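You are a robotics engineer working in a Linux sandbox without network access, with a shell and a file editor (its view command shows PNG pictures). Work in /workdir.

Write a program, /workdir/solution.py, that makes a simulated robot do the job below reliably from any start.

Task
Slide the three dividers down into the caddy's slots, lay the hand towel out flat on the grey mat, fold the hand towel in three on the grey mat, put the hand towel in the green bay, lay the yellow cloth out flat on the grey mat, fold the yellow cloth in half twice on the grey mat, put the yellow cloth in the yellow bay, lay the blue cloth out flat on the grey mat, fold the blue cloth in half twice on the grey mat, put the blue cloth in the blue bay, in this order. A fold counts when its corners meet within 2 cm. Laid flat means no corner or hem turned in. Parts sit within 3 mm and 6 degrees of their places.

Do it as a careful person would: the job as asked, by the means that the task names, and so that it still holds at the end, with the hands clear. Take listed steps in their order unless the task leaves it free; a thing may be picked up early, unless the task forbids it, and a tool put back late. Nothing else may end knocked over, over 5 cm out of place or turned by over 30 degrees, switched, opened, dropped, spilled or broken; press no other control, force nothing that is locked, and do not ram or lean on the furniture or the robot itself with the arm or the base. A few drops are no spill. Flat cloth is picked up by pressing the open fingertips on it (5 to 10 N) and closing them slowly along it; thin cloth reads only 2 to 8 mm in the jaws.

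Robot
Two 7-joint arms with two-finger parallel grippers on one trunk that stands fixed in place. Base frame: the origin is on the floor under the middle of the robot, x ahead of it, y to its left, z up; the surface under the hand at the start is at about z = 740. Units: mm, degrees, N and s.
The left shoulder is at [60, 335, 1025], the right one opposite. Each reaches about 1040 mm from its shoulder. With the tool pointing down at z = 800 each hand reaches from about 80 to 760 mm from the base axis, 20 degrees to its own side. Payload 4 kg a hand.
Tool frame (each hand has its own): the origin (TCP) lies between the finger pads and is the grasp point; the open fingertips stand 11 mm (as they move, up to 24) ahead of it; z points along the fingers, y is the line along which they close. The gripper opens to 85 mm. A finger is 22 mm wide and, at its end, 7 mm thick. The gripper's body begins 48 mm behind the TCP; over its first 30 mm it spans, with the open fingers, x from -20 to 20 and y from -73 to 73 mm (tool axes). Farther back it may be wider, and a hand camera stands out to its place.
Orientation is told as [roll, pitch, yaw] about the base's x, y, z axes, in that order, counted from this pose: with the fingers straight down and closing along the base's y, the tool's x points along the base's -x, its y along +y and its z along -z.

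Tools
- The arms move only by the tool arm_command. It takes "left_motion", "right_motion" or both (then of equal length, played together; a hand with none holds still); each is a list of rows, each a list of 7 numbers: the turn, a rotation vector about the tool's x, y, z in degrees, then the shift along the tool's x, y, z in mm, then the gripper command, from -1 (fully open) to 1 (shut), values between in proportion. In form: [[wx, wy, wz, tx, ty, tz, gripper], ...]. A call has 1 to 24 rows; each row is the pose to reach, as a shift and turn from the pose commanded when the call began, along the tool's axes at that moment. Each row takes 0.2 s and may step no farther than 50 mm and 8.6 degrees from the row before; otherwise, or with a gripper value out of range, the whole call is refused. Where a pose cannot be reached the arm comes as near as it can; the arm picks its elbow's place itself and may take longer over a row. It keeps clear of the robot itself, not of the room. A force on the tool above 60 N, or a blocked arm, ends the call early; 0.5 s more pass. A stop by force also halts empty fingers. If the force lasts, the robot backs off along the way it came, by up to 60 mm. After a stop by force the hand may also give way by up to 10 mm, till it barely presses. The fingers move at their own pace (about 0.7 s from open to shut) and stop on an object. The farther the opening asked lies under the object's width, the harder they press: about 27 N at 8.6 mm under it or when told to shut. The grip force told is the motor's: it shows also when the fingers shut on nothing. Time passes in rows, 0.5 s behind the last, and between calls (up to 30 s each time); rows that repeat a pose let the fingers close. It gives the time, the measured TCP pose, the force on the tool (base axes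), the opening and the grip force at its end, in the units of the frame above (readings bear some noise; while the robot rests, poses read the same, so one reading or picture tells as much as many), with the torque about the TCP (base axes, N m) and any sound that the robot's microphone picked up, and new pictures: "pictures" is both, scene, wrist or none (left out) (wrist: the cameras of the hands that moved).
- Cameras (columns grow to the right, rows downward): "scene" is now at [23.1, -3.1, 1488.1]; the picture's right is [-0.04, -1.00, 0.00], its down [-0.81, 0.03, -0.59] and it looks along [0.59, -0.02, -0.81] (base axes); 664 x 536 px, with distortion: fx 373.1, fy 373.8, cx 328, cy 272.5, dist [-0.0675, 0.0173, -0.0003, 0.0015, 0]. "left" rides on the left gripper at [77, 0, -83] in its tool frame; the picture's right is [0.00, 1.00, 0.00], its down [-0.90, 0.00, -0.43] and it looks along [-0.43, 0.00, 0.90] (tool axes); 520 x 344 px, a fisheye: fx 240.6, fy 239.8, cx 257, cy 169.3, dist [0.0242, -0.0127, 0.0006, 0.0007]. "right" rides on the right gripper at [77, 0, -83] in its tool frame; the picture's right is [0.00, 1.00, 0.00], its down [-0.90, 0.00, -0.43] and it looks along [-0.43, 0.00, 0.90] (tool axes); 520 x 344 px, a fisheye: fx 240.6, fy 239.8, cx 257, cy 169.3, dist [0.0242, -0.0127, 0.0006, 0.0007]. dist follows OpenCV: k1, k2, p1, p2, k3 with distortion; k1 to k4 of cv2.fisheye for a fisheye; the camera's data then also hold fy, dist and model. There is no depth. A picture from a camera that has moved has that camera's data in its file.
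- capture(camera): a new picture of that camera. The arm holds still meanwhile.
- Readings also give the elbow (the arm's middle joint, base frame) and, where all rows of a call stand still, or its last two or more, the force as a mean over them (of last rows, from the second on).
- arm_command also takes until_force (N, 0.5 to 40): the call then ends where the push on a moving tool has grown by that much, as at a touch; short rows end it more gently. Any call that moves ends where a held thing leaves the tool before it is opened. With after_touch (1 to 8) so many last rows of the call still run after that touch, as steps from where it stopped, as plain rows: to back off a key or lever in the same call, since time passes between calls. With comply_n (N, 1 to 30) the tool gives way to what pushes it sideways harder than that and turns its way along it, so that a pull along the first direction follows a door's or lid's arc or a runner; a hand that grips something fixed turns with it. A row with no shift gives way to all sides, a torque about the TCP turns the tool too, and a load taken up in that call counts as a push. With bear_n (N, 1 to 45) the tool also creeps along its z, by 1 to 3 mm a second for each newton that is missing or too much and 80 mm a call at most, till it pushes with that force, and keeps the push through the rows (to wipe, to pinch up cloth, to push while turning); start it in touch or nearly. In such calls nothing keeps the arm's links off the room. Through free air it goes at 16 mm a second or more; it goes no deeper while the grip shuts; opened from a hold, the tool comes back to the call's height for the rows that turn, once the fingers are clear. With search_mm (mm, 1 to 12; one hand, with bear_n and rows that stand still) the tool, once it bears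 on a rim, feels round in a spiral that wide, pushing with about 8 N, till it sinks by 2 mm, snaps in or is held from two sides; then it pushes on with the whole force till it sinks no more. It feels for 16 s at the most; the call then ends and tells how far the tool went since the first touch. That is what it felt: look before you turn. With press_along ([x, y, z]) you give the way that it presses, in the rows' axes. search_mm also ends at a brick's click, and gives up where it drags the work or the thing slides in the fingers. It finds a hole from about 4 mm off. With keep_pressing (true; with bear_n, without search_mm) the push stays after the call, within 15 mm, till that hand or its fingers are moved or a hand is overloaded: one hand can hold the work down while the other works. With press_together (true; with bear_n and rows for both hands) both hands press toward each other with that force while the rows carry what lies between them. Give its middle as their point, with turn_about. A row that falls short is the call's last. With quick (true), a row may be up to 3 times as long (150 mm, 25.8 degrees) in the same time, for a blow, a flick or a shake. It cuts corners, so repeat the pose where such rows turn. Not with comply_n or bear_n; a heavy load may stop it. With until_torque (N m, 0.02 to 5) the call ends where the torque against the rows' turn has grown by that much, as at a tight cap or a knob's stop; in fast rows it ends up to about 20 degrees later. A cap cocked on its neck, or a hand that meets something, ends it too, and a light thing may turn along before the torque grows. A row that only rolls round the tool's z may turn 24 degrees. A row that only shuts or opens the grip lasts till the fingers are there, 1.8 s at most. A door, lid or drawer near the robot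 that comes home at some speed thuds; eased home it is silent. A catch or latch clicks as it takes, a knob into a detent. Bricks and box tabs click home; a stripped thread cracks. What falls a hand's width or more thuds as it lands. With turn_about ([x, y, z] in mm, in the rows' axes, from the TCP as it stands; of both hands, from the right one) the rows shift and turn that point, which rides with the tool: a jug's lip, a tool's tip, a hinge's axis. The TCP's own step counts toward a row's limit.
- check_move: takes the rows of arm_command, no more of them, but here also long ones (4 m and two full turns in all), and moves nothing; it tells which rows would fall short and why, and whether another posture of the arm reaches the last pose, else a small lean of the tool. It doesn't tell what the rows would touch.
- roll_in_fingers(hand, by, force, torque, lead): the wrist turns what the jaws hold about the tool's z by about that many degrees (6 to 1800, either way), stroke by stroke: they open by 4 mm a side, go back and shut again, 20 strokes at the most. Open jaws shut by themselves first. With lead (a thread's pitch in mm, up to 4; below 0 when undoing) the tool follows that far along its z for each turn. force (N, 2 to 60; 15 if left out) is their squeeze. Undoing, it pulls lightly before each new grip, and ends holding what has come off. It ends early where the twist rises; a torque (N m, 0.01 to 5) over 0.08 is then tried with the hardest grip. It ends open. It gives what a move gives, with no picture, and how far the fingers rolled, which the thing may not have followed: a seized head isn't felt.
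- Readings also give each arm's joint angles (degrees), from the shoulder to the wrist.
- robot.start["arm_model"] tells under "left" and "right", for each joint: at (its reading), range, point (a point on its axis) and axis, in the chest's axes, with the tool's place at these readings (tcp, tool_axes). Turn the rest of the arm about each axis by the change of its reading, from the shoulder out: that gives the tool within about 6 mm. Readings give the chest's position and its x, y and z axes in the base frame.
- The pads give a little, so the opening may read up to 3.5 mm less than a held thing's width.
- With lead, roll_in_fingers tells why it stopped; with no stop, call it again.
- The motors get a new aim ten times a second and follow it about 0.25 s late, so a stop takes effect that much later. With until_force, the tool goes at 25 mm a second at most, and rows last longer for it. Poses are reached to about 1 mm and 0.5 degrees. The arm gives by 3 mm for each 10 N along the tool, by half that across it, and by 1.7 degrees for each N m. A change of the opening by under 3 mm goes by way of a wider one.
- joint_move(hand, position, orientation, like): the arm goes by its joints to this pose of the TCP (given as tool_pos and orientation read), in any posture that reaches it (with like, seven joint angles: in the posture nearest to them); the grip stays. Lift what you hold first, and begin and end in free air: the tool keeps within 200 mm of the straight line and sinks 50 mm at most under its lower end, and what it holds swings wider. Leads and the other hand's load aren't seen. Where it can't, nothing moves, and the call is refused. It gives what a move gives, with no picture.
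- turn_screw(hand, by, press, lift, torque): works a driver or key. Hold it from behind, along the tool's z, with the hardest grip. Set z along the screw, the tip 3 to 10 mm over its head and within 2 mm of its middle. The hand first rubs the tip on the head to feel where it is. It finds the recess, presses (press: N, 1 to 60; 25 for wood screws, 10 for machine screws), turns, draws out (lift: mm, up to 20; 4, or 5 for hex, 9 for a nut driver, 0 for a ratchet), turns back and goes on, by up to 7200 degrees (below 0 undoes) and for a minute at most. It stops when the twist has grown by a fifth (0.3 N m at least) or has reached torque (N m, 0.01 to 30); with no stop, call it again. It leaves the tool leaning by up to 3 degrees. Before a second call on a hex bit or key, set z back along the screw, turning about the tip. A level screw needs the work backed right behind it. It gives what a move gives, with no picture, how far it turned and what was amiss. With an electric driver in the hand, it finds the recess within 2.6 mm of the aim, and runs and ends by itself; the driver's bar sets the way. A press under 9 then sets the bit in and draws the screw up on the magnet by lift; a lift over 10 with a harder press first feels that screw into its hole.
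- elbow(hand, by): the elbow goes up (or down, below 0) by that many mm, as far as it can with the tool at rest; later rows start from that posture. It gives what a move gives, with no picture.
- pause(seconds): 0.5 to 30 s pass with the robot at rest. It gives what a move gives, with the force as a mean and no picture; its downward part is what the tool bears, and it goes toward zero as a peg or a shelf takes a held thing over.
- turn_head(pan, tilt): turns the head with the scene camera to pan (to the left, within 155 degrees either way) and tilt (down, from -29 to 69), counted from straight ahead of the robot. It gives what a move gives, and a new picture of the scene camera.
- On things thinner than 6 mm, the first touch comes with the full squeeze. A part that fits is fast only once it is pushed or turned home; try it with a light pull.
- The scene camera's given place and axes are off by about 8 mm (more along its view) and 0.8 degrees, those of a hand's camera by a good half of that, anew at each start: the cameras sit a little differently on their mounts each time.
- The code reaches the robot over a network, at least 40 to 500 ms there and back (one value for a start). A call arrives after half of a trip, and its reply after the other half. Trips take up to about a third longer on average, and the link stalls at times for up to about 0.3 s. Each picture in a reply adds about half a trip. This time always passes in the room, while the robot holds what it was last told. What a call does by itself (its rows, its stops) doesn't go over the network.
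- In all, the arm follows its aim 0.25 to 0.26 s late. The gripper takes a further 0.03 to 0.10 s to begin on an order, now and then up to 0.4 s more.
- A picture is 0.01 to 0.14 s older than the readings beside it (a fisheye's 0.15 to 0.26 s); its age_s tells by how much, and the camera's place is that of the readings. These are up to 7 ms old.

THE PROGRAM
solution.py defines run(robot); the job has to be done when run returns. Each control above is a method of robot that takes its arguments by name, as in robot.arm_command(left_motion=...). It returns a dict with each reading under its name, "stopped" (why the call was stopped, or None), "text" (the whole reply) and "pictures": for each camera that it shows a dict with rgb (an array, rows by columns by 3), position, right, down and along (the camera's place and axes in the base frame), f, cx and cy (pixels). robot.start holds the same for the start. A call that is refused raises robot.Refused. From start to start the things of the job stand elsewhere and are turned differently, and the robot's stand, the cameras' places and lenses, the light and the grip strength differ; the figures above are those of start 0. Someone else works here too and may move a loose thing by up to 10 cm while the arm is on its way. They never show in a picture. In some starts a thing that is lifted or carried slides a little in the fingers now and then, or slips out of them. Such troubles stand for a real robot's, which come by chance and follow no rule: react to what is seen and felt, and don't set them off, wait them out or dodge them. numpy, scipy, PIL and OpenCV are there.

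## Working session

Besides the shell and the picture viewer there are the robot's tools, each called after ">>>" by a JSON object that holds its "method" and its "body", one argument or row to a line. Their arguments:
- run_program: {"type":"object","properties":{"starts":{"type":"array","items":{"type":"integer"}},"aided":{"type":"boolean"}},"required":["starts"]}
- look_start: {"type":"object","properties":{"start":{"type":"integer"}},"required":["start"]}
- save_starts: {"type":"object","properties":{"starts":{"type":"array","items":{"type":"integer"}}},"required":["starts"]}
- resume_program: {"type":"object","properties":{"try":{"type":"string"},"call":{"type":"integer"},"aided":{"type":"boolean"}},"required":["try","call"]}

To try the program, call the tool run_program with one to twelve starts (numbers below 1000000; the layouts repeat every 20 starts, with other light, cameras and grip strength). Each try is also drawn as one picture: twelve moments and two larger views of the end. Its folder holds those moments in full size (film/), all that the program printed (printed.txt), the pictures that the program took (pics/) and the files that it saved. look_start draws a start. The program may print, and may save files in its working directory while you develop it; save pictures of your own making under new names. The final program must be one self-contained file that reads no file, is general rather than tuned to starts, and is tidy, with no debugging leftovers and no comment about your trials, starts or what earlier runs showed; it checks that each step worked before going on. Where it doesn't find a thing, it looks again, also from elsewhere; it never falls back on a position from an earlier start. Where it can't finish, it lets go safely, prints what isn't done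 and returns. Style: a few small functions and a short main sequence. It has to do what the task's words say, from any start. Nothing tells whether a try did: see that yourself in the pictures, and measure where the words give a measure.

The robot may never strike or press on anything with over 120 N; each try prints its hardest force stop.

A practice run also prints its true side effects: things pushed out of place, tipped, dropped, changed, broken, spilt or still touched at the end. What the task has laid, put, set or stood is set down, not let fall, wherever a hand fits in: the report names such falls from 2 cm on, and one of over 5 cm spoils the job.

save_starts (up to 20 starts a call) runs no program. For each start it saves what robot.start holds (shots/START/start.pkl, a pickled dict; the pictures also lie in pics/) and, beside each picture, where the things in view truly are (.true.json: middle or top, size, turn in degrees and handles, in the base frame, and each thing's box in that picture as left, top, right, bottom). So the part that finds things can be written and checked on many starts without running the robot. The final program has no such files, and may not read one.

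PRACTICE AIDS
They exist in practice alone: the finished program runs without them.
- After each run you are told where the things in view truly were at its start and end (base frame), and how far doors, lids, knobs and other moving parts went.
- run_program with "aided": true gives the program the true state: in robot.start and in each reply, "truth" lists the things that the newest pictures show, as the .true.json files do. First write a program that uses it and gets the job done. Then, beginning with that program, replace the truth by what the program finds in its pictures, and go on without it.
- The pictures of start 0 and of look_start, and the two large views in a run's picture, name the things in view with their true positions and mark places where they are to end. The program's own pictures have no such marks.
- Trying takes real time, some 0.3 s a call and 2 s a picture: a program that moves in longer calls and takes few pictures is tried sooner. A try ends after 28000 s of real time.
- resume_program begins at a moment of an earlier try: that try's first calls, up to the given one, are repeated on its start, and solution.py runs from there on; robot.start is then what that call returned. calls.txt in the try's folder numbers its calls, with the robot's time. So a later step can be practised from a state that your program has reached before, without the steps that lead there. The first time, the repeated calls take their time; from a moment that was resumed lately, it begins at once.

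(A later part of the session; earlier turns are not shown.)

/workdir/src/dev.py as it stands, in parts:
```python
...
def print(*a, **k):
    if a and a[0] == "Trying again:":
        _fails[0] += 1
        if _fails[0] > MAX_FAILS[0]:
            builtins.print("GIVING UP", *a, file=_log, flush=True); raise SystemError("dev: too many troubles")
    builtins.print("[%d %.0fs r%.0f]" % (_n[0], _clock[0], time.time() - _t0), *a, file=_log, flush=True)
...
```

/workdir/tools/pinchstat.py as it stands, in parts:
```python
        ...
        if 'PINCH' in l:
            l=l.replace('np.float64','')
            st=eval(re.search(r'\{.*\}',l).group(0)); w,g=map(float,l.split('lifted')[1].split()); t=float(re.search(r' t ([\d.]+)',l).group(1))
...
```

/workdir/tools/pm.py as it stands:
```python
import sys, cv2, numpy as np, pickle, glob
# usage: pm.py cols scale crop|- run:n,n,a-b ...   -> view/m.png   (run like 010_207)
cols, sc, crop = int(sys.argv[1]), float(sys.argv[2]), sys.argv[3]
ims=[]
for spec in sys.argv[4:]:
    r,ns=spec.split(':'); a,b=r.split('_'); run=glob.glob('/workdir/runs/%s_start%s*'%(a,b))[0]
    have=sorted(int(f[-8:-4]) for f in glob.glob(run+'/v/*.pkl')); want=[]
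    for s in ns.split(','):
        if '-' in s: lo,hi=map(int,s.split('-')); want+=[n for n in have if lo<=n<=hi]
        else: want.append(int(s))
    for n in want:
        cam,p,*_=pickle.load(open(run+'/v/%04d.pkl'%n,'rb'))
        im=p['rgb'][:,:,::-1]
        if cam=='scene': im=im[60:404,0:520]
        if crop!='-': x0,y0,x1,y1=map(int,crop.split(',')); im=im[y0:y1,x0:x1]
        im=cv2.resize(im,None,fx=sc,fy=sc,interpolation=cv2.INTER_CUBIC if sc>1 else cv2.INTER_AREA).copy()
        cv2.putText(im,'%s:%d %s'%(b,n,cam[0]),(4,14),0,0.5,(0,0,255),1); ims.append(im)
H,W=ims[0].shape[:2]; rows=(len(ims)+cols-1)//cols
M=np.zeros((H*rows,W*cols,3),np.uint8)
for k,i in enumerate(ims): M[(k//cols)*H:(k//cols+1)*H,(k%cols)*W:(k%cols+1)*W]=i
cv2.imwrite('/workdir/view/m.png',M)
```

View /workdir/view/m.png

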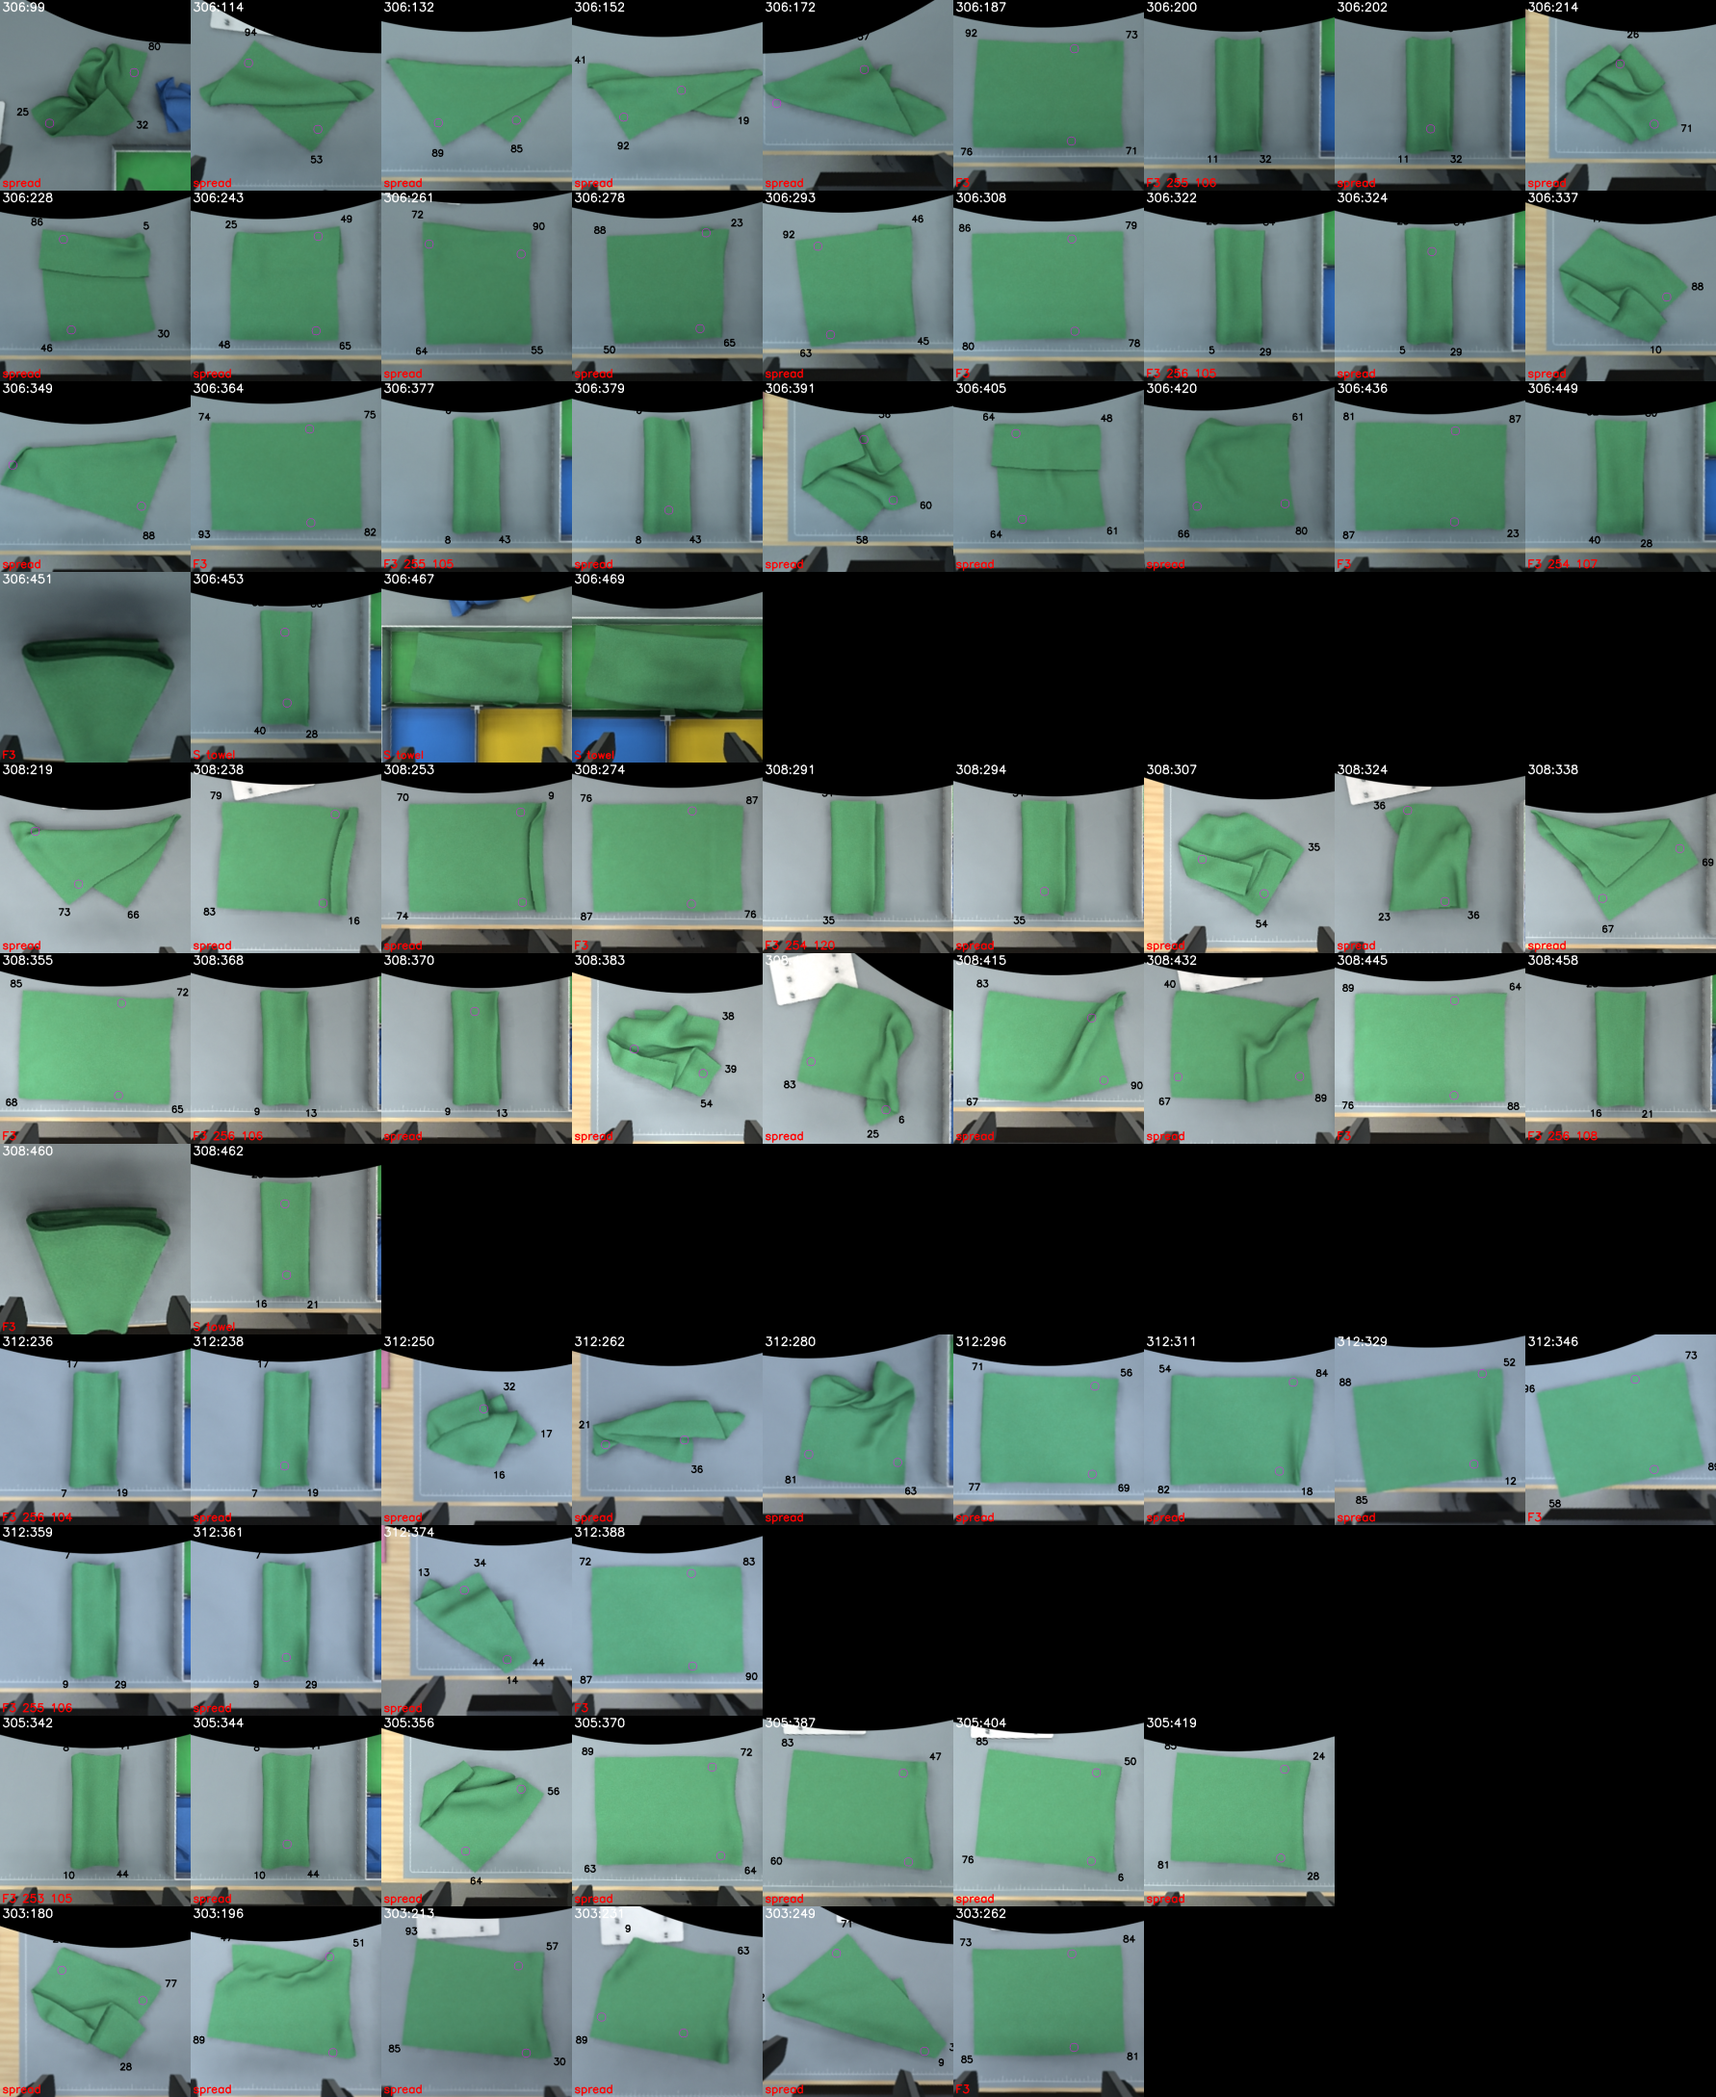

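```bash
cd /workdir && tail -12 runs/017_start310/log.txt | cut -c1-260; tail -14 runs/017_start310/spy.txt | cut -c1-330; echo; head -50 runs/017_start307/log.txt | cut -c1-200 | sed 's/np.float64//g'
```

```text
  File "solution.py", line 435, in settle
    self.last = self.robot.elbow(hand=hand, by=float(max(drift[2], 0) + 5))
                ~~~~~~~~~~~~~~~~^^^^^^^^^^^^^^^^^^^^^^^^^^^^^^^^^^^^^^^^^^^
  File "solution.py", line 1580, in call
    r = f(**k)
           ~~~~~~~~~~~~^^
Refused: 413.2848513860432 is not a number from -400 to 400

234 arm_command {'right_motion': 2, 'left_motion': 2} 716.9 ([465.1, 302.5, 788.5], [4.0, 1.2, -177.0], [0.8, -0.1, 0.0], 58.6, 0.1, [-3.3, 35.3, -5.6, 115.1, -1.4, 28.3, -3.0]) ([281.5, 280.8, 788.7], [-3.7, 3.3, 10.7], [-0.3, 0.3, -0.2], 58.2, 0.0, [-102.5, -67.0, -148.5, 44.6, -29.6, 79.0, 135.7]) None
235 arm_command {'right_motion': 6, 'left_motion': 6, 'until_force': 5} 719.0 ([464.5, 302.2, 762.8], [4.0, 1.3, -177.0], [-0.1, 0.4, 0.5], 58.6, 0.0, [-3.1, 38.6, -5.4, 115.9, -1.3, 24.1, -2.9]) ([280.4, 280.1, 764.2], [-4.1, 3.4, 11.2], [1.2, 0.7, 1.0], 58.2, 0.0, [-102.3, -69.0, -148.6, 45.0, -30.1, 77.3, 136.2]) None
236 arm_command {'right_motion': 4, 'left_motion': 4, 'bear_n': 10} 720.7 ([465.3, 302.9, 760.5], [3.4, 1.2, -176.8], [-2.0, 2.4, 10.4], 59.3, 3.2, [-2.1, 38.9, -4.6, 115.7, -1.0, 24.0, -3.6]) ([280.2, 282.8, 760.5], [-3.2, 3.1, 11.3], [-1.5, 1.0, 7.6], 59.6, 1.9, [-102.2, -68.9, -148.6, 46.0, -30.6, 75.7, 136.8]) None
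237 arm_command {'right_motion': 13, 'left_motion': 13, 'bear_n': 10} 724.8 ([467.4, 273.5, 765.6], [4.1, 1.4, -176.9], [-0.7, 1.7, 10.7], 3.2, 29.0, [1.4, 38.4, -4.8, 115.1, -2.1, 24.6, -6.2]) ([286.4, 254.4, 765.4], [-3.8, 3.0, 11.1], [0.0, 2.1, 10.1], 2.7, 6.9, [-101.5, -65.5, -147.8, 54.0, -30.6, 72.5, 140.1]) None
238 arm_command {'right_motion': 3, 'left_motion': 3} 726.4 ([466.5, 273.2, 774.2], [4.1, 1.2, -177.0], [-1.5, 0.4, -0.9], 3.2, 28.7, [1.5, 37.3, -4.8, 114.9, -2.1, 26.2, -6.3]) ([285.9, 251.1, 770.9], [-4.3, 3.3, 11.0], [-0.2, -0.9, 0.3], 2.7, 7.0, [-101.4, -65.1, -147.5, 54.0, -30.4, 73.5, 140.0]) None
239 elbow {'hand': 'right', 'by': 23.091526335609842} 728.3 ([285.7, 251.0, 770.8], [-4.3, 3.3, 11.0], [0.0, -0.1, 0.6], 2.7, 7.0, [-109.2, -62.4, -168.7, 54.7, -10.9, 69.2, 130.5]) None
240 arm_command {'right_motion': 11, 'left_motion': 11} 731.9 ([465.9, 279.1, 1060.6], [-0.4, -0.1, -135.2], [0.6, -1.3, 0.2], 3.2, 28.3, [11.8, 14.1, 6.1, 87.5, -1.3, 78.9, -50.3]) ([345.3, 157.5, 1059.9], [0.5, -0.1, 34.0], [0.2, 0.3, -0.6], 2.7, 6.6, [-111.3, -37.9, -152.8, 52.2, -16.8, 92.7, 166.6]) None
241 arm_command {'right_motion': 13, 'left_motion': 13, 'until_force': 2} 733.8 ([473.5, 288.2, 1060.8], [-0.2, -0.1, -135.0], [-1.3, -0.5, 0.8], 3.2, 28.5, [10.6, 14.8, 6.6, 86.4, -1.7, 79.1, -49.0]) ([336.9, 150.2, 1060.6], [0.4, -0.2, 34.4], [0.4, 0.9, -0.3], 2.7, 6.4, [-110.0, -36.3, -152.1, 55.2, -16.4, 91.5, 167.0]) stoppe
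242 arm_command {'right_motion': 14, 'left_motion': 14} 739.4 ([497.5, 508.9, 1049.8], [-19.2, 3.7, -179.8], [0.0, 0.5, 0.0], 3.2, 28.5, [-4.4, 17.0, 8.4, 88.9, 16.9, 67.5, 5.8]) ([309.7, 500.7, 1043.7], [40.8, -5.7, 0.3], [0.9, 0.2, 0.2], 2.7, 7.2, [-104.8, -59.1, -145.5, 27.3, -47.1, 60.2, 126.0]) None
243 arm_command {'right_motion': 13, 'left_motion': 13} 745.3 ([496.6, 182.0, 798.2], [-42.4, 0.0, 179.9], [-0.4, -0.7, -1.3], 3.2, 29.0, [43.3, 56.3, 7.6, 81.2, 27.4, 72.9, -52.8]) ([311.4, 198.7, 806.2], [41.4, -0.3, -0.6], [1.1, 0.0, -0.7], 2.7, 7.0, [-87.0, -103.7, -70.1, 112.9, -141.4, 117.3, 175.4]) None
244 arm_command {'right_motion': 2, 'left_motion': 2} 747.0 ([497.0, 182.8, 798.2], [-42.3, 0.0, 179.9], [0.1, 0.0, -0.9], 29.9, 0.2, [43.2, 56.3, 7.6, 81.3, 27.4, 72.7, -52.8]) ([311.4, 198.9, 806.1], [41.3, -0.1, -0.5], [-0.1, -1.3, 0.2], 29.8, 0.0, [-87.1, -103.6, -70.1, 112.7, -141.3, 117.4, 175.3]) None
245 arm_command {'right_motion': 5, 'left_motion': 5} 748.2 ([496.9, 175.1, 813.2], [-42.2, 0.1, 179.9], [0.4, -0.7, -0.4], 29.9, 0.1, [43.7, 55.2, 7.4, 80.1, 27.1, 74.9, -52.0]) ([311.6, 199.0, 810.5], [41.3, -0.1, -0.5], [0.0, 0.3, -0.8], 29.8, 0.0, [-87.2, -103.2, -69.7, 112.7, -140.9, 117.7, 175.3]) None
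246 arm_command {'left_motion': 1, 'right_motion': 1} 749.5 ([497.4, 175.0, 851.6], [-42.1, 0.1, 179.9], [0.0, 0.2, 0.2], 29.9, 0.0, [43.6, 51.5, 7.5, 79.4, 27.0, 78.6, -49.9]) ([311.3, 200.5, 829.5], [41.3, -0.7, -1.0], [-0.7, -0.4, -0.8], 29.8, 0.0, [-86.8, -100.7, -68.6, 112.7, -137.9, 117.5, 175.5]) None
247 arm_command {'left_motion': 11, 'right_motion': 11} 751.3 ([497.6, 175.7, 851.6], [-42.3, 0.0, 179.9], [0.7, 0.0, 1.0], 85.2, 0.1, [43.6, 51.6, 7.5, 79.4, 27.0, 78.7, -49.9]) ([311.2, 197.2, 831.1], [40.4, -0.6, -1.7], [0.1, -0.1, -0.2], 85.1, 0.1, [-86.6, -100.5, -67.8, 112.8, -136.5, 117.6, 175.0]) None

[32 98s r300] STATE survey
[35 111s r323] look_at_bar (array([702.7, 347.3,  79.8]), (4.4080063318033105))
[42 129s r338] plate_in_plane (array([ -8.1, 819.5,   0.7]), np.float32(0.5304028))
[44 140s r348] STOP stopped in row 16 (left hand): the held thing left the tool; the commanded pose is now the measured one
[44 140s r348] Trying again: the divider is not in the fingers
[52 161s r392] look_at_bar (array([ 425.2, -173.9,  121.1]), (29.284496497908947))
[65 193s r433] look_at_bar (array([ 433.5, -169.6,  121.3]), (29.31011883498997))
[79 233s r471] look_at_bar (array([664.4, 354.2,  79.8]), (4.628653055194067))
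[86 250s r486] plate_in_plane (array([ -7.4, 814.5,   0.7]), np.float32(0.53929126))
[96 276s r514] plate_in_plane (array([ -0.6, 759.8,  -0. ]), np.float32(0.34366846))
[96 276s r514] seated True
[100 291s r536] look_at_bar (array([624.8, 361.9,  79.8]), (5.84203830877583))
[107 307s r551] plate_in_plane (array([ -6.7, 813.9,  -0.1]), np.float32(0.6187867))
[109 319s r559] STOP stopped in row 15 (left hand): the held thing left the tool; the commanded pose is now the measured one
[109 319s r559] Trying again: the divider is not in the fingers
[115 337s r582] look_at_bar None
[117 341s r593] look_at_bar None
[119 346s r604] look_at_bar None
[122 359s r614] look_at_bar (array([387.3, 119.1,  -0.5]), (28.984427279965317))
[139 405s r649] plate_in_plane (array([  6.5, 815. ,   0.2]), np.float32(0.6788993))
[149 428s r689] plate_in_plane (array([ -7. , 758.2,   0.4]), np.float32(0.4905436))
[149 428s r689] seated True
[153 443s r714] look_at_bar None
[156 456s r731] look_at_bar None
[159 466s r749] look_at_bar None
[161 476s r765] look_at_bar None
[163 482s r775] look_at_bar None
[165 487s r787] look_at_bar None
[165 487s r787] Trying again: no divider is to be seen
[169 502s r810] look_at_bar None
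[172 516s r821] look_at_bar None
[175 526s r833] look_at_bar None
[177 534s r846] look_at_bar None
[179 541s r857] look_at_bar None
[181 546s r865] look_at_bar None
[181 546s r865] Trying again: no divider is to be seen
[185 560s r887] look_at_bar None
[188 574s r903] look_at_bar None
[191 585s r920] look_at_bar None
[193 593s r933] look_at_bar None
[195 600s r943] look_at_bar None
[197 605s r955] look_at_bar None
[197 605s r955] Trying again: no divider is to be seen
[201 620s r973] look_at_bar None
[204 633s r987] look_at_bar None
[207 643s r1001] look_at_bar None
[209 651s r1014] look_at_bar None
[211 658s r1021] look_at_bar None
[213 662s r1032] look_at_bar None
[213 662s r1032] Trying again: no divider is to be seen
```

```bash
cd /workdir && cat > tools/post.py <<'E'
import re,glob,sys,numpy as np
for d in sorted(glob.glob('/workdir/runs/%s_start*'%sys.argv[1])):
    bad={}; out=[]
    for l in open(d+'/spy.txt'):
        m=re.match(r'(\d+) (\w+) (\{.*?\}) ([\d.]+) (.*)',l)
        if not m: continue
        k=eval(m[3]); hands=[h for h in ('left','right') if h+'_motion' in k or k.get('hand')==h]
        T=[eval(t) for t in re.findall(r'\(\[.*?\]\)',m[5])]
        for h,t in zip(hands,T):
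            j=t[5]; b=abs(j[2])>100 or abs(j[0])>150 or abs(j[4])>110 or j[3]<0 or j[5]<-10
            if b and not bad.get(h): out.append('%s %s %s%s J%s'%(m[1],h[0],np.round(t[0]).astype(int).tolist(),np.round(t[1]).astype(int).tolist(),np.round(j).astype(int).tolist()))
            if not b and bad.get(h): out[-1]+=' ->ok@%s(%s)'%(m[1],m[2][:3])
            bad[h]=b
    print(d[-3:],*out,sep='\n   ')
E
python3 tools/post.py 017 | cut -c1-150; sed -n '/^22[5-9] \|^23[0-3] /p' runs/017_start310/spy.txt | cut -c1-330
```

```text
301
   276 r [298, 161, 772][45, 0, 0] J[27, 54, -30, 122, 23, -26, 117] ->ok@279(arm)
   291 r [304, 162, 774][46, 1, 0] J[17, 61, -44, 121, 2, -21, 145] ->ok@294(arm)
   305 r [304, 162, 775][-48, 0, 180] J[12, 67, -53, 122, -14, -26, -12] ->ok@308(arm)
   321 r [306, 161, 774][-46, -2, -180] J[11, 68, -55, 120, -22, -23, -6] ->ok@324(arm)
   327 l [508, 340, 826][4, 5, -180] J[140, -42, 131, 110, 42, 42, -33] ->ok@343(arm)
302
   217 r [323, 156, 775][-44, 2, 180] J[16, 60, -45, 120, -7, -21, -24] ->ok@219(arm)
   221 r [340, -201, 1000][0, 0, -30] J[-35, 46, -107, 111, 44, 87, 68] ->ok@222(elb)
   234 r [306, 153, 775][44, 0, 0] J[19, 58, -40, 122, 5, -21, 140] ->ok@237(arm)
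   262 r [303, 148, 774][-45, 0, 180] J[14, 62, -48, 123, -10, -23, -20] ->ok@265(arm)
   308 r [301, 152, 774][45, 0, 0] J[24, 55, -34, 123, 19, -24, 124] ->ok@311(arm)
   377 r [295, 151, 777][-45, 0, 180] J[15, 62, -48, 124, -11, -24, -21] ->ok@380(arm)
   468 r [296, 152, 774][-45, 0, 180] J[17, 60, -45, 124, -4, -24, -29] ->ok@471(arm)
   472 r [339, -199, 1000][0, 0, -30] J[-36, 42, -104, 110, 41, 84, 73] ->ok@473(elb)
303
   149 r [299, 78, 777][45, 0, 0] J[12, 55, -36, 132, 21, -28, 131] ->ok@152(arm)
   190 r [303, 78, 772][-45, 0, -180] J[3, 64, -50, 132, -7, -25, -15] ->ok@193(arm)
   207 r [299, 80, 775][45, 0, 0] J[7, 60, -46, 132, 3, -26, 152] ->ok@210(arm)
   225 r [309, 73, 775][45, 0, 0] J[5, 60, -44, 131, 9, -24, 147] ->ok@227(arm)
   323 r [297, 91, 771][-45, 0, -180] J[5, 64, -50, 131, -7, -26, -16] ->ok@326(arm)
   400 r [352, 82, 774][52, 6, 0] J[-7, 71, -52, 123, 17, -13, 149] ->ok@402(arm)
304
   153 r [327, 165, 775][-45, 3, 180] J[14, 63, -49, 119, -15, -22, -13] ->ok@156(arm)
   157 r [340, -201, 999][0, 0, -30] J[-38, 41, -102, 111, 40, 82, 74] ->ok@158(elb)
   169 r [322, 167, 773][-45, 2, -180] J[15, 63, -48, 119, -14, -22, -16] ->ok@171(arm)
   185 r [311, 165, 771][-45, 0, 180] J[16, 62, -46, 120, -5, -21, -26] ->ok@188(arm)
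   189 r [339, -202, 998][0, 0, -30] J[-38, 40, -102, 111, 40, 81, 76] ->ok@190(elb)
   201 r [308, 165, 776][-45, 0, -180] J[18, 60, -44, 120, -4, -20, -29] ->ok@203(arm)
   205 r [337, -201, 999][0, 0, -30] J[-37, 42, -104, 111, 41, 83, 72] ->ok@206(elb)
   359 l [404, 459, 820][25, 0, -180] J[-175, -80, -84, 107, -73, 117, 104] ->ok@363(arm)
   366 l [481, 293, 825][-4, 0, -122] J[-136, -55, -109, 104, -52, 67, -14] ->ok@378(arm)
   381 l [401, 495, 825][4, 0, -88] J[-167, -43, -115, 119, -56, 52, -8] ->ok@389(arm)
   390 l [404, 315, 1062][0, 0, -90] J[-142, -8, -135, 97, -6, 77, -81]
   392 r [304, 360, 1062][-26, 2, -151] J[51, 67, -101, 25, 74, 94, -54] ->ok@396(elb) ->ok@405(arm)
   433 r [302, 159, 770][45, 0, 0] J[24, 56, -34, 122, 18, -24, 124] ->ok@439(arm)
305
   113 r [404, 238, 820][-4, 47, -116] J[17, 69, -64, 106, -49, -38, 93] ->ok@121(arm)
   234 r [314, 128, 774][45, 0, 0] J[21, 54, -32, 124, 26, -24, 119] ->ok@236(arm)
   279 r [326, 133, 777][-45, 0, -180] J[9, 62, -49, 122, -10, -19, -17] ->ok@281(arm)
   323 r [331, 125, 775][-45, 0, 180] J[11, 60, -43, 122, 7, -18, -36] ->ok@325(arm)
   327 r [338, -200, 1000][0, -1, -30] J[-33, 49, -109, 111, 46, 90, 64] ->ok@328(elb)
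   366 r [331, 126, 777][44, 0, 0] J[14, 57, -40, 122, 15, -18, 134] ->ok@368(arm)
   381 r [322, 131, 773][44, 0, 0] J[12, 60, -44, 123, 1, -20, 150] ->ok@383(arm)
   398 r [324, 130, 775][45, 0, 0] J[14, 58, -40, 123, 13, -20, 136] ->ok@400(arm)
   415 r [324, 133, 775][45, 0, 0] J[17, 56, -36, 122, 21, -20, 127] ->ok@417(arm)
   430 r [324, 127, 777][45, 0, 0] J[14, 58, -40, 123, 13, -19, 136] ->ok@432(arm)
306
   182 r [309, 136, 774][-45, 0, 180] J[73, 55, 39, 126, -122, 65, 61] ->ok@184(arm)
   224 r [319, 130, 775][45, 0, 0] J[17, 56, -37, 124, 17, -22, 131] ->ok@226(arm)
   239 r [305, 136, 777][44, 0, 0] J[19, 56, -37, 124, 15, -22, 131] ->ok@241(arm)
   255 r [308, 135, 776][45, 0, 0] J[19, 56, -36, 124, 17, -24, 129] ->ok@258(arm)
   272 r [308, 136, 773][-45, 0, -180] J[15, 59, -43, 124, 4, -23, -35] ->ok@275(arm)
   276 r [340, -200, 1000][0, 0, -30] J[-34, 48, -108, 111, 45, 89, 66] ->ok@277(elb)
   289 r [304, 133, 776][44, 0, 0] J[16, 58, -41, 125, 6, -23, 141] ->ok@292(arm)
   304 r [312, 132, 778][46, 1, 0] J[17, 56, -36, 124, 21, -23, 125] ->ok@306(arm)
   401 r [317, 130, 775][44, 0, 0] J[16, 57, -39, 124, 14, -21, 133] ->ok@403(arm)
   416 r [318, 130, 775][45, 0, 0] J[17, 56, -36, 124, 21, -22, 126] ->ok@418(arm)
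   430 r [315, 136, 775][-45, 0, -180] J[12, 61, -46, 123, -3, -20, -26] ->ok@432(arm)
   434 r [340, -199, 1000][0, 0, -30] J[-36, 43, -104, 110, 42, 84, 72] ->ok@435(elb)
307
   370 r [318, 155, 774][-44, 1, 180] J[17, 60, -43, 121, -3, -21, -29] ->ok@372(arm)
   374 r [344, -201, 1002][0, 0, -30] J[-36, 43, -104, 110, 42, 85, 73] ->ok@375(elb)
308
   135 r [330, 155, 774][-48, 0, -180] J[5, 73, -60, 120, -28, -24, 8] ->ok@138(arm)
   151 r [310, 155, 774][45, 0, 0] J[16, 60, -44, 121, -2, -21, 149] ->ok@153(arm)
   229 r [378, 146, 775][-44, 2, -180] J[9, 63, -48, 114, -17, -12, -8] ->ok@231(arm)
   249 r [302, 153, 777][44, 0, 0] J[21, 56, -38, 122, 10, -22, 133] ->ok@252(arm)
   264 r [301, 155, 774][45, 0, 0] J[18, 59, -43, 122, 0, -22, 146] ->ok@267(arm)
   270 l [331, 560, 1019][0, 0, 130] J[85, -14, 117, 104, 13, 70, 78] ->ok@289(arm)
   317 r [380, 147, 774][-45, 3, 180] J[3, 70, -58, 114, -43, -19, 25] ->ok@319(arm)
   349 r [300, 156, 775][-45, 0, 180] J[14, 63, -50, 122, -15, -24, -16] ->ok@352(arm)
   393 r [366, 146, 775][-45, 0, 180] J[7, 65, -51, 114, -24, -13, -1] ->ok@395(arm)
   426 r [390, 145, 774][50, -3, 0] J[6, 66, -47, 114, 11, -16, 150] ->ok@428(arm)
309
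   123 r [318, 131, 774][45, 0, 0] J[12, 60, -44, 123, 2, -21, 149] ->ok@125(arm)
   196 r [322, 131, 777][-45, 0, 180] J[8, 64, -52, 123, -17, -21, -9] ->ok@198(arm)
   215 r [325, 129, 772][-45, 0, 180] J[9, 63, -48, 123, -6, -20, -20] ->ok@217(arm)
   219 r [340, -201, 999][0, 0, -30] J[-38, 38, -101, 111, 38, 80, 77] ->ok@220(elb)
   271 r [326, 128, 773][-45, 0, 180] J[6, 66, -53, 123, -19, -22, -5] ->ok@273(arm)
   303 r [323, 129, 774][44, 0, 0] J[11, 61, -46, 122, -3, -19, 154] ->ok@305(arm)
   378 r [328, 128, 777][-45, 0, 180] J[8, 63, -50, 122, -12, -19, -15] ->ok@380(arm)
   433 r [330, 125, 775][45, 0, 0] J[11, 60, -43, 123, 8, -19, 144] ->ok@435(arm)
310
   182 r [300, -258, 966][0, 10, 180] J[-101, 13, -128, 130, 19, 50, -38]
311
   139 r [303, 135, 774][45, 0, 0] J[17, 58, -40, 125, 8, -24, 138] ->ok@142(arm)
   195 r [512, 109, 864][-31, 9, -90] J[34, 83, -104, 2, 77, 116, 49] ->ok@197(elb)
   249 r [315, 140, 773][-46, 2, 180] J[10, 65, -51, 124, -13, -25, -12] ->ok@252(arm)
   278 l [363, 193, 829][-4, 0, -139] J[-115, -40, -117, 120, -44, 52, -17] ->ok@291(arm)
   303 r [315, 135, 770][-45, 0, 180] J[6, 70, -58, 123, -28, -26, 5] ->ok@306(arm)
   353 r [313, 136, 772][-45, 0, 180] J[12, 62, -46, 123, -3, -22, -26] ->ok@355(arm)
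   357 r [340, -199, 1000][0, 0, -30] J[-36, 43, -104, 110, 41, 84, 72] ->ok@358(elb)
   436 r [308, 127, 776][44, 0, 0] J[21, 54, -32, 125, 26, -24, 119] ->ok@439(arm)
312
   125 r [304, 151, 775][45, 0, 0] J[21, 56, -37, 123, 12, -22, 132] ->ok@128(arm)
   167 r [300, 151, 773][-45, 0, 180] J[15, 62, -47, 123, -8, -23, -24] ->ok@170(arm)
   171 r [339, -200, 1001][0, 0, -30] J[-38, 38, -100, 110, 38, 80, 78] ->ok@172(elb)
   186 r [301, 150, 773][45, 0, 0] J[22, 56, -35, 123, 16, -23, 127] ->ok@189(arm)
   201 r [285, 144, 773][-45, 0, 179] J[21, 58, -40, 126, 4, -26, -40] ->ok@205(elb)
   217 r [303, 149, 776][-45, 0, 180] J[15, 61, -46, 123, -7, -23, -25] ->ok@220(arm)
   221 r [339, -200, 1001][0, 0, -30] J[-38, 38, -101, 111, 38, 81, 77] ->ok@222(elb)
   274 r [303, 146, 774][-45, 0, 180] J[16, 61, -45, 123, -4, -23, -28] ->ok@277(arm)
   278 r [340, -200, 1001][0, 0, -30] J[-36, 42, -104, 111, 41, 84, 73] ->ok@279(elb)
   290 r [302, 152, 773][-45, 0, -180] J[12, 65, -52, 122, -18, -23, -11] ->ok@293(arm)
   307 r [302, 150, 776][44, 0, 0] J[18, 58, -42, 123, 2, -22, 143] ->ok@310(arm)
   322 r [301, 148, 776][46, 2, 0] J[18, 59, -40, 124, 12, -23, 134] ->ok@325(arm)
   340 r [299, 151, 776][45, 0, 0] J[20, 57, -39, 123, 7, -23, 137] ->ok@343(arm)
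   384 r [307, 146, 776][45, 0, 0] J[25, 53, -30, 123, 27, -24, 115] ->ok@387(arm)
225 elbow {'hand': 'right', 'by': 23.108714616810857} 679.8 ([387.6, 155.7, 1061.5], [0.3, 0.6, -104.9], [0.1, 0.2, -0.3], 2.2, 29.3, [-124.1, -39.7, -174.1, 46.2, -3.7, 93.6, 23.4]) None
226 arm_command {'left_motion': 17, 'right_motion': 17, 'until_force': 2} 681.6 ([425.6, 299.0, 1059.6], [-0.1, -12.4, -104.9], [-0.2, -1.5, 0.0], 4.4, 3.3, [-10.5, 11.2, -6.6, 92.9, -10.6, 80.3, -68.8]) ([385.6, 146.0, 1060.7], [0.3, 0.6, -104.9], [0.9, 1.8, 0.6], 2.2, 29.1, [-122.2, -38.2, -168.8, 49.4, -6.9, 92.3, 25.7]) stop
227 arm_command {'left_motion': 19, 'right_motion': 19} 690.1 ([477.9, 508.7, 1072.0], [-18.9, -1.4, -179.6], [-0.2, -0.3, -0.9], 4.4, 3.5, [-19.2, 17.8, -12.0, 83.8, 23.0, 78.5, 3.0]) ([327.7, 500.5, 1064.0], [-42.9, 8.7, -179.8], [0.5, 0.1, -0.2], 2.2, 28.7, [-104.8, -58.2, -141.8, 27.8, -50.2, 58.9, -50.9]) None
228 arm_command {'left_motion': 19, 'right_motion': 19} 696.7 ([479.1, 157.3, 777.5], [-39.4, -9.9, 179.7], [0.8, 0.1, -0.3], 4.4, 2.9, [33.5, 60.9, -10.2, 74.0, 32.3, 82.6, -52.4]) ([333.2, 153.6, 774.4], [-49.2, 0.1, 179.7], [0.6, 0.6, -0.4], 2.2, 28.9, [-121.4, -54.4, -152.4, 120.8, -120.2, 62.6, 66.6]) None
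229 arm_command {'left_motion': 2, 'right_motion': 2} 698.5 ([479.0, 157.3, 777.4], [-39.4, -9.9, 179.7], [0.7, 0.8, 0.5], 30.6, 0.1, [33.5, 60.9, -10.2, 74.0, 32.3, 82.6, -52.4]) ([333.1, 153.6, 774.5], [-49.2, 0.1, 179.7], [-0.9, 0.2, 0.4], 30.4, 0.1, [-121.4, -54.4, -152.4, 120.8, -120.2, 62.6, 66.6]) None
230 arm_command {'left_motion': 5, 'right_motion': 5} 700.5 ([479.0, 131.0, 866.8], [-39.3, -9.9, 179.6], [-0.5, 0.6, 0.3], 30.6, 0.0, [34.7, 54.9, -12.5, 68.2, 31.1, 94.2, -49.3]) ([332.7, 128.5, 864.2], [-49.2, 0.1, 179.7], [-0.3, 0.4, -0.1], 30.4, 0.1, [-121.7, -39.8, -148.7, 124.0, -107.1, 58.1, 56.9]) None
231 arm_command {'left_motion': 24, 'right_motion': 24} 707.3 ([338.0, 284.7, 991.3], [0.0, 9.7, -179.7], [0.5, -1.1, 0.2], 85.3, 0.0, [1.2, -6.4, -8.8, 124.1, 1.0, 52.7, -11.0]) ([341.1, -199.0, 999.9], [-0.1, 0.0, -29.7], [-0.6, 0.2, 0.5], 85.2, 0.0, [-122.9, -5.5, -140.5, 110.9, -3.8, 65.0, 134.2]) None
233 arm_command {'left_motion': 12, 'right_motion': 12} 715.5 ([464.4, 302.6, 827.9], [4.0, 1.3, -177.5], [0.5, -0.6, 0.2], 58.6, 0.0, [-3.7, 30.2, -6.1, 113.5, -1.5, 34.9, -2.8]) ([281.9, 279.2, 826.8], [-4.2, 3.3, 10.8], [0.5, 0.6, -0.5], 58.2, 0.1, [-103.8, -64.4, -151.6, 42.1, -25.5, 83.2, 133.7]) None
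```

```bash
cd /workdir && python3 tools/pm.py 3 1.0 - 017_307:48-66,150-166 && echo ok
```

```text
ok
```

```bash
cd /workdir; wc -l src/*.py; ls exp tools
```

```text
  135 src/base.py
  227 src/caddy.py
  354 src/cloth.py
  101 src/dev.py
  298 src/dividers.py
   48 src/main.py
  216 src/rig.py
  154 src/sight.py
  127 src/vision.py
 1660 total
exp:
div.py
drop.py
e1.py
e2.py
e3.py
e4.py
e5.py
e6.py
p1.py

tools:
acts.py
bays.py
bund.py
colstats.py
corners.py
dry.py
f2.py
fake.py
joints.py
lib.py
mont.py
om.py
pinchstat.py
pm.py
post.py
pv.py
sel.py
seq.py
t_cal.py
t_cal2.py
t_cal3.py
t_cal4.py
t_div.py
t_div2.py
t_fit.py
t_lean.py
t_scene.py
t_scene2.py
t_slot.py
zo.py
```

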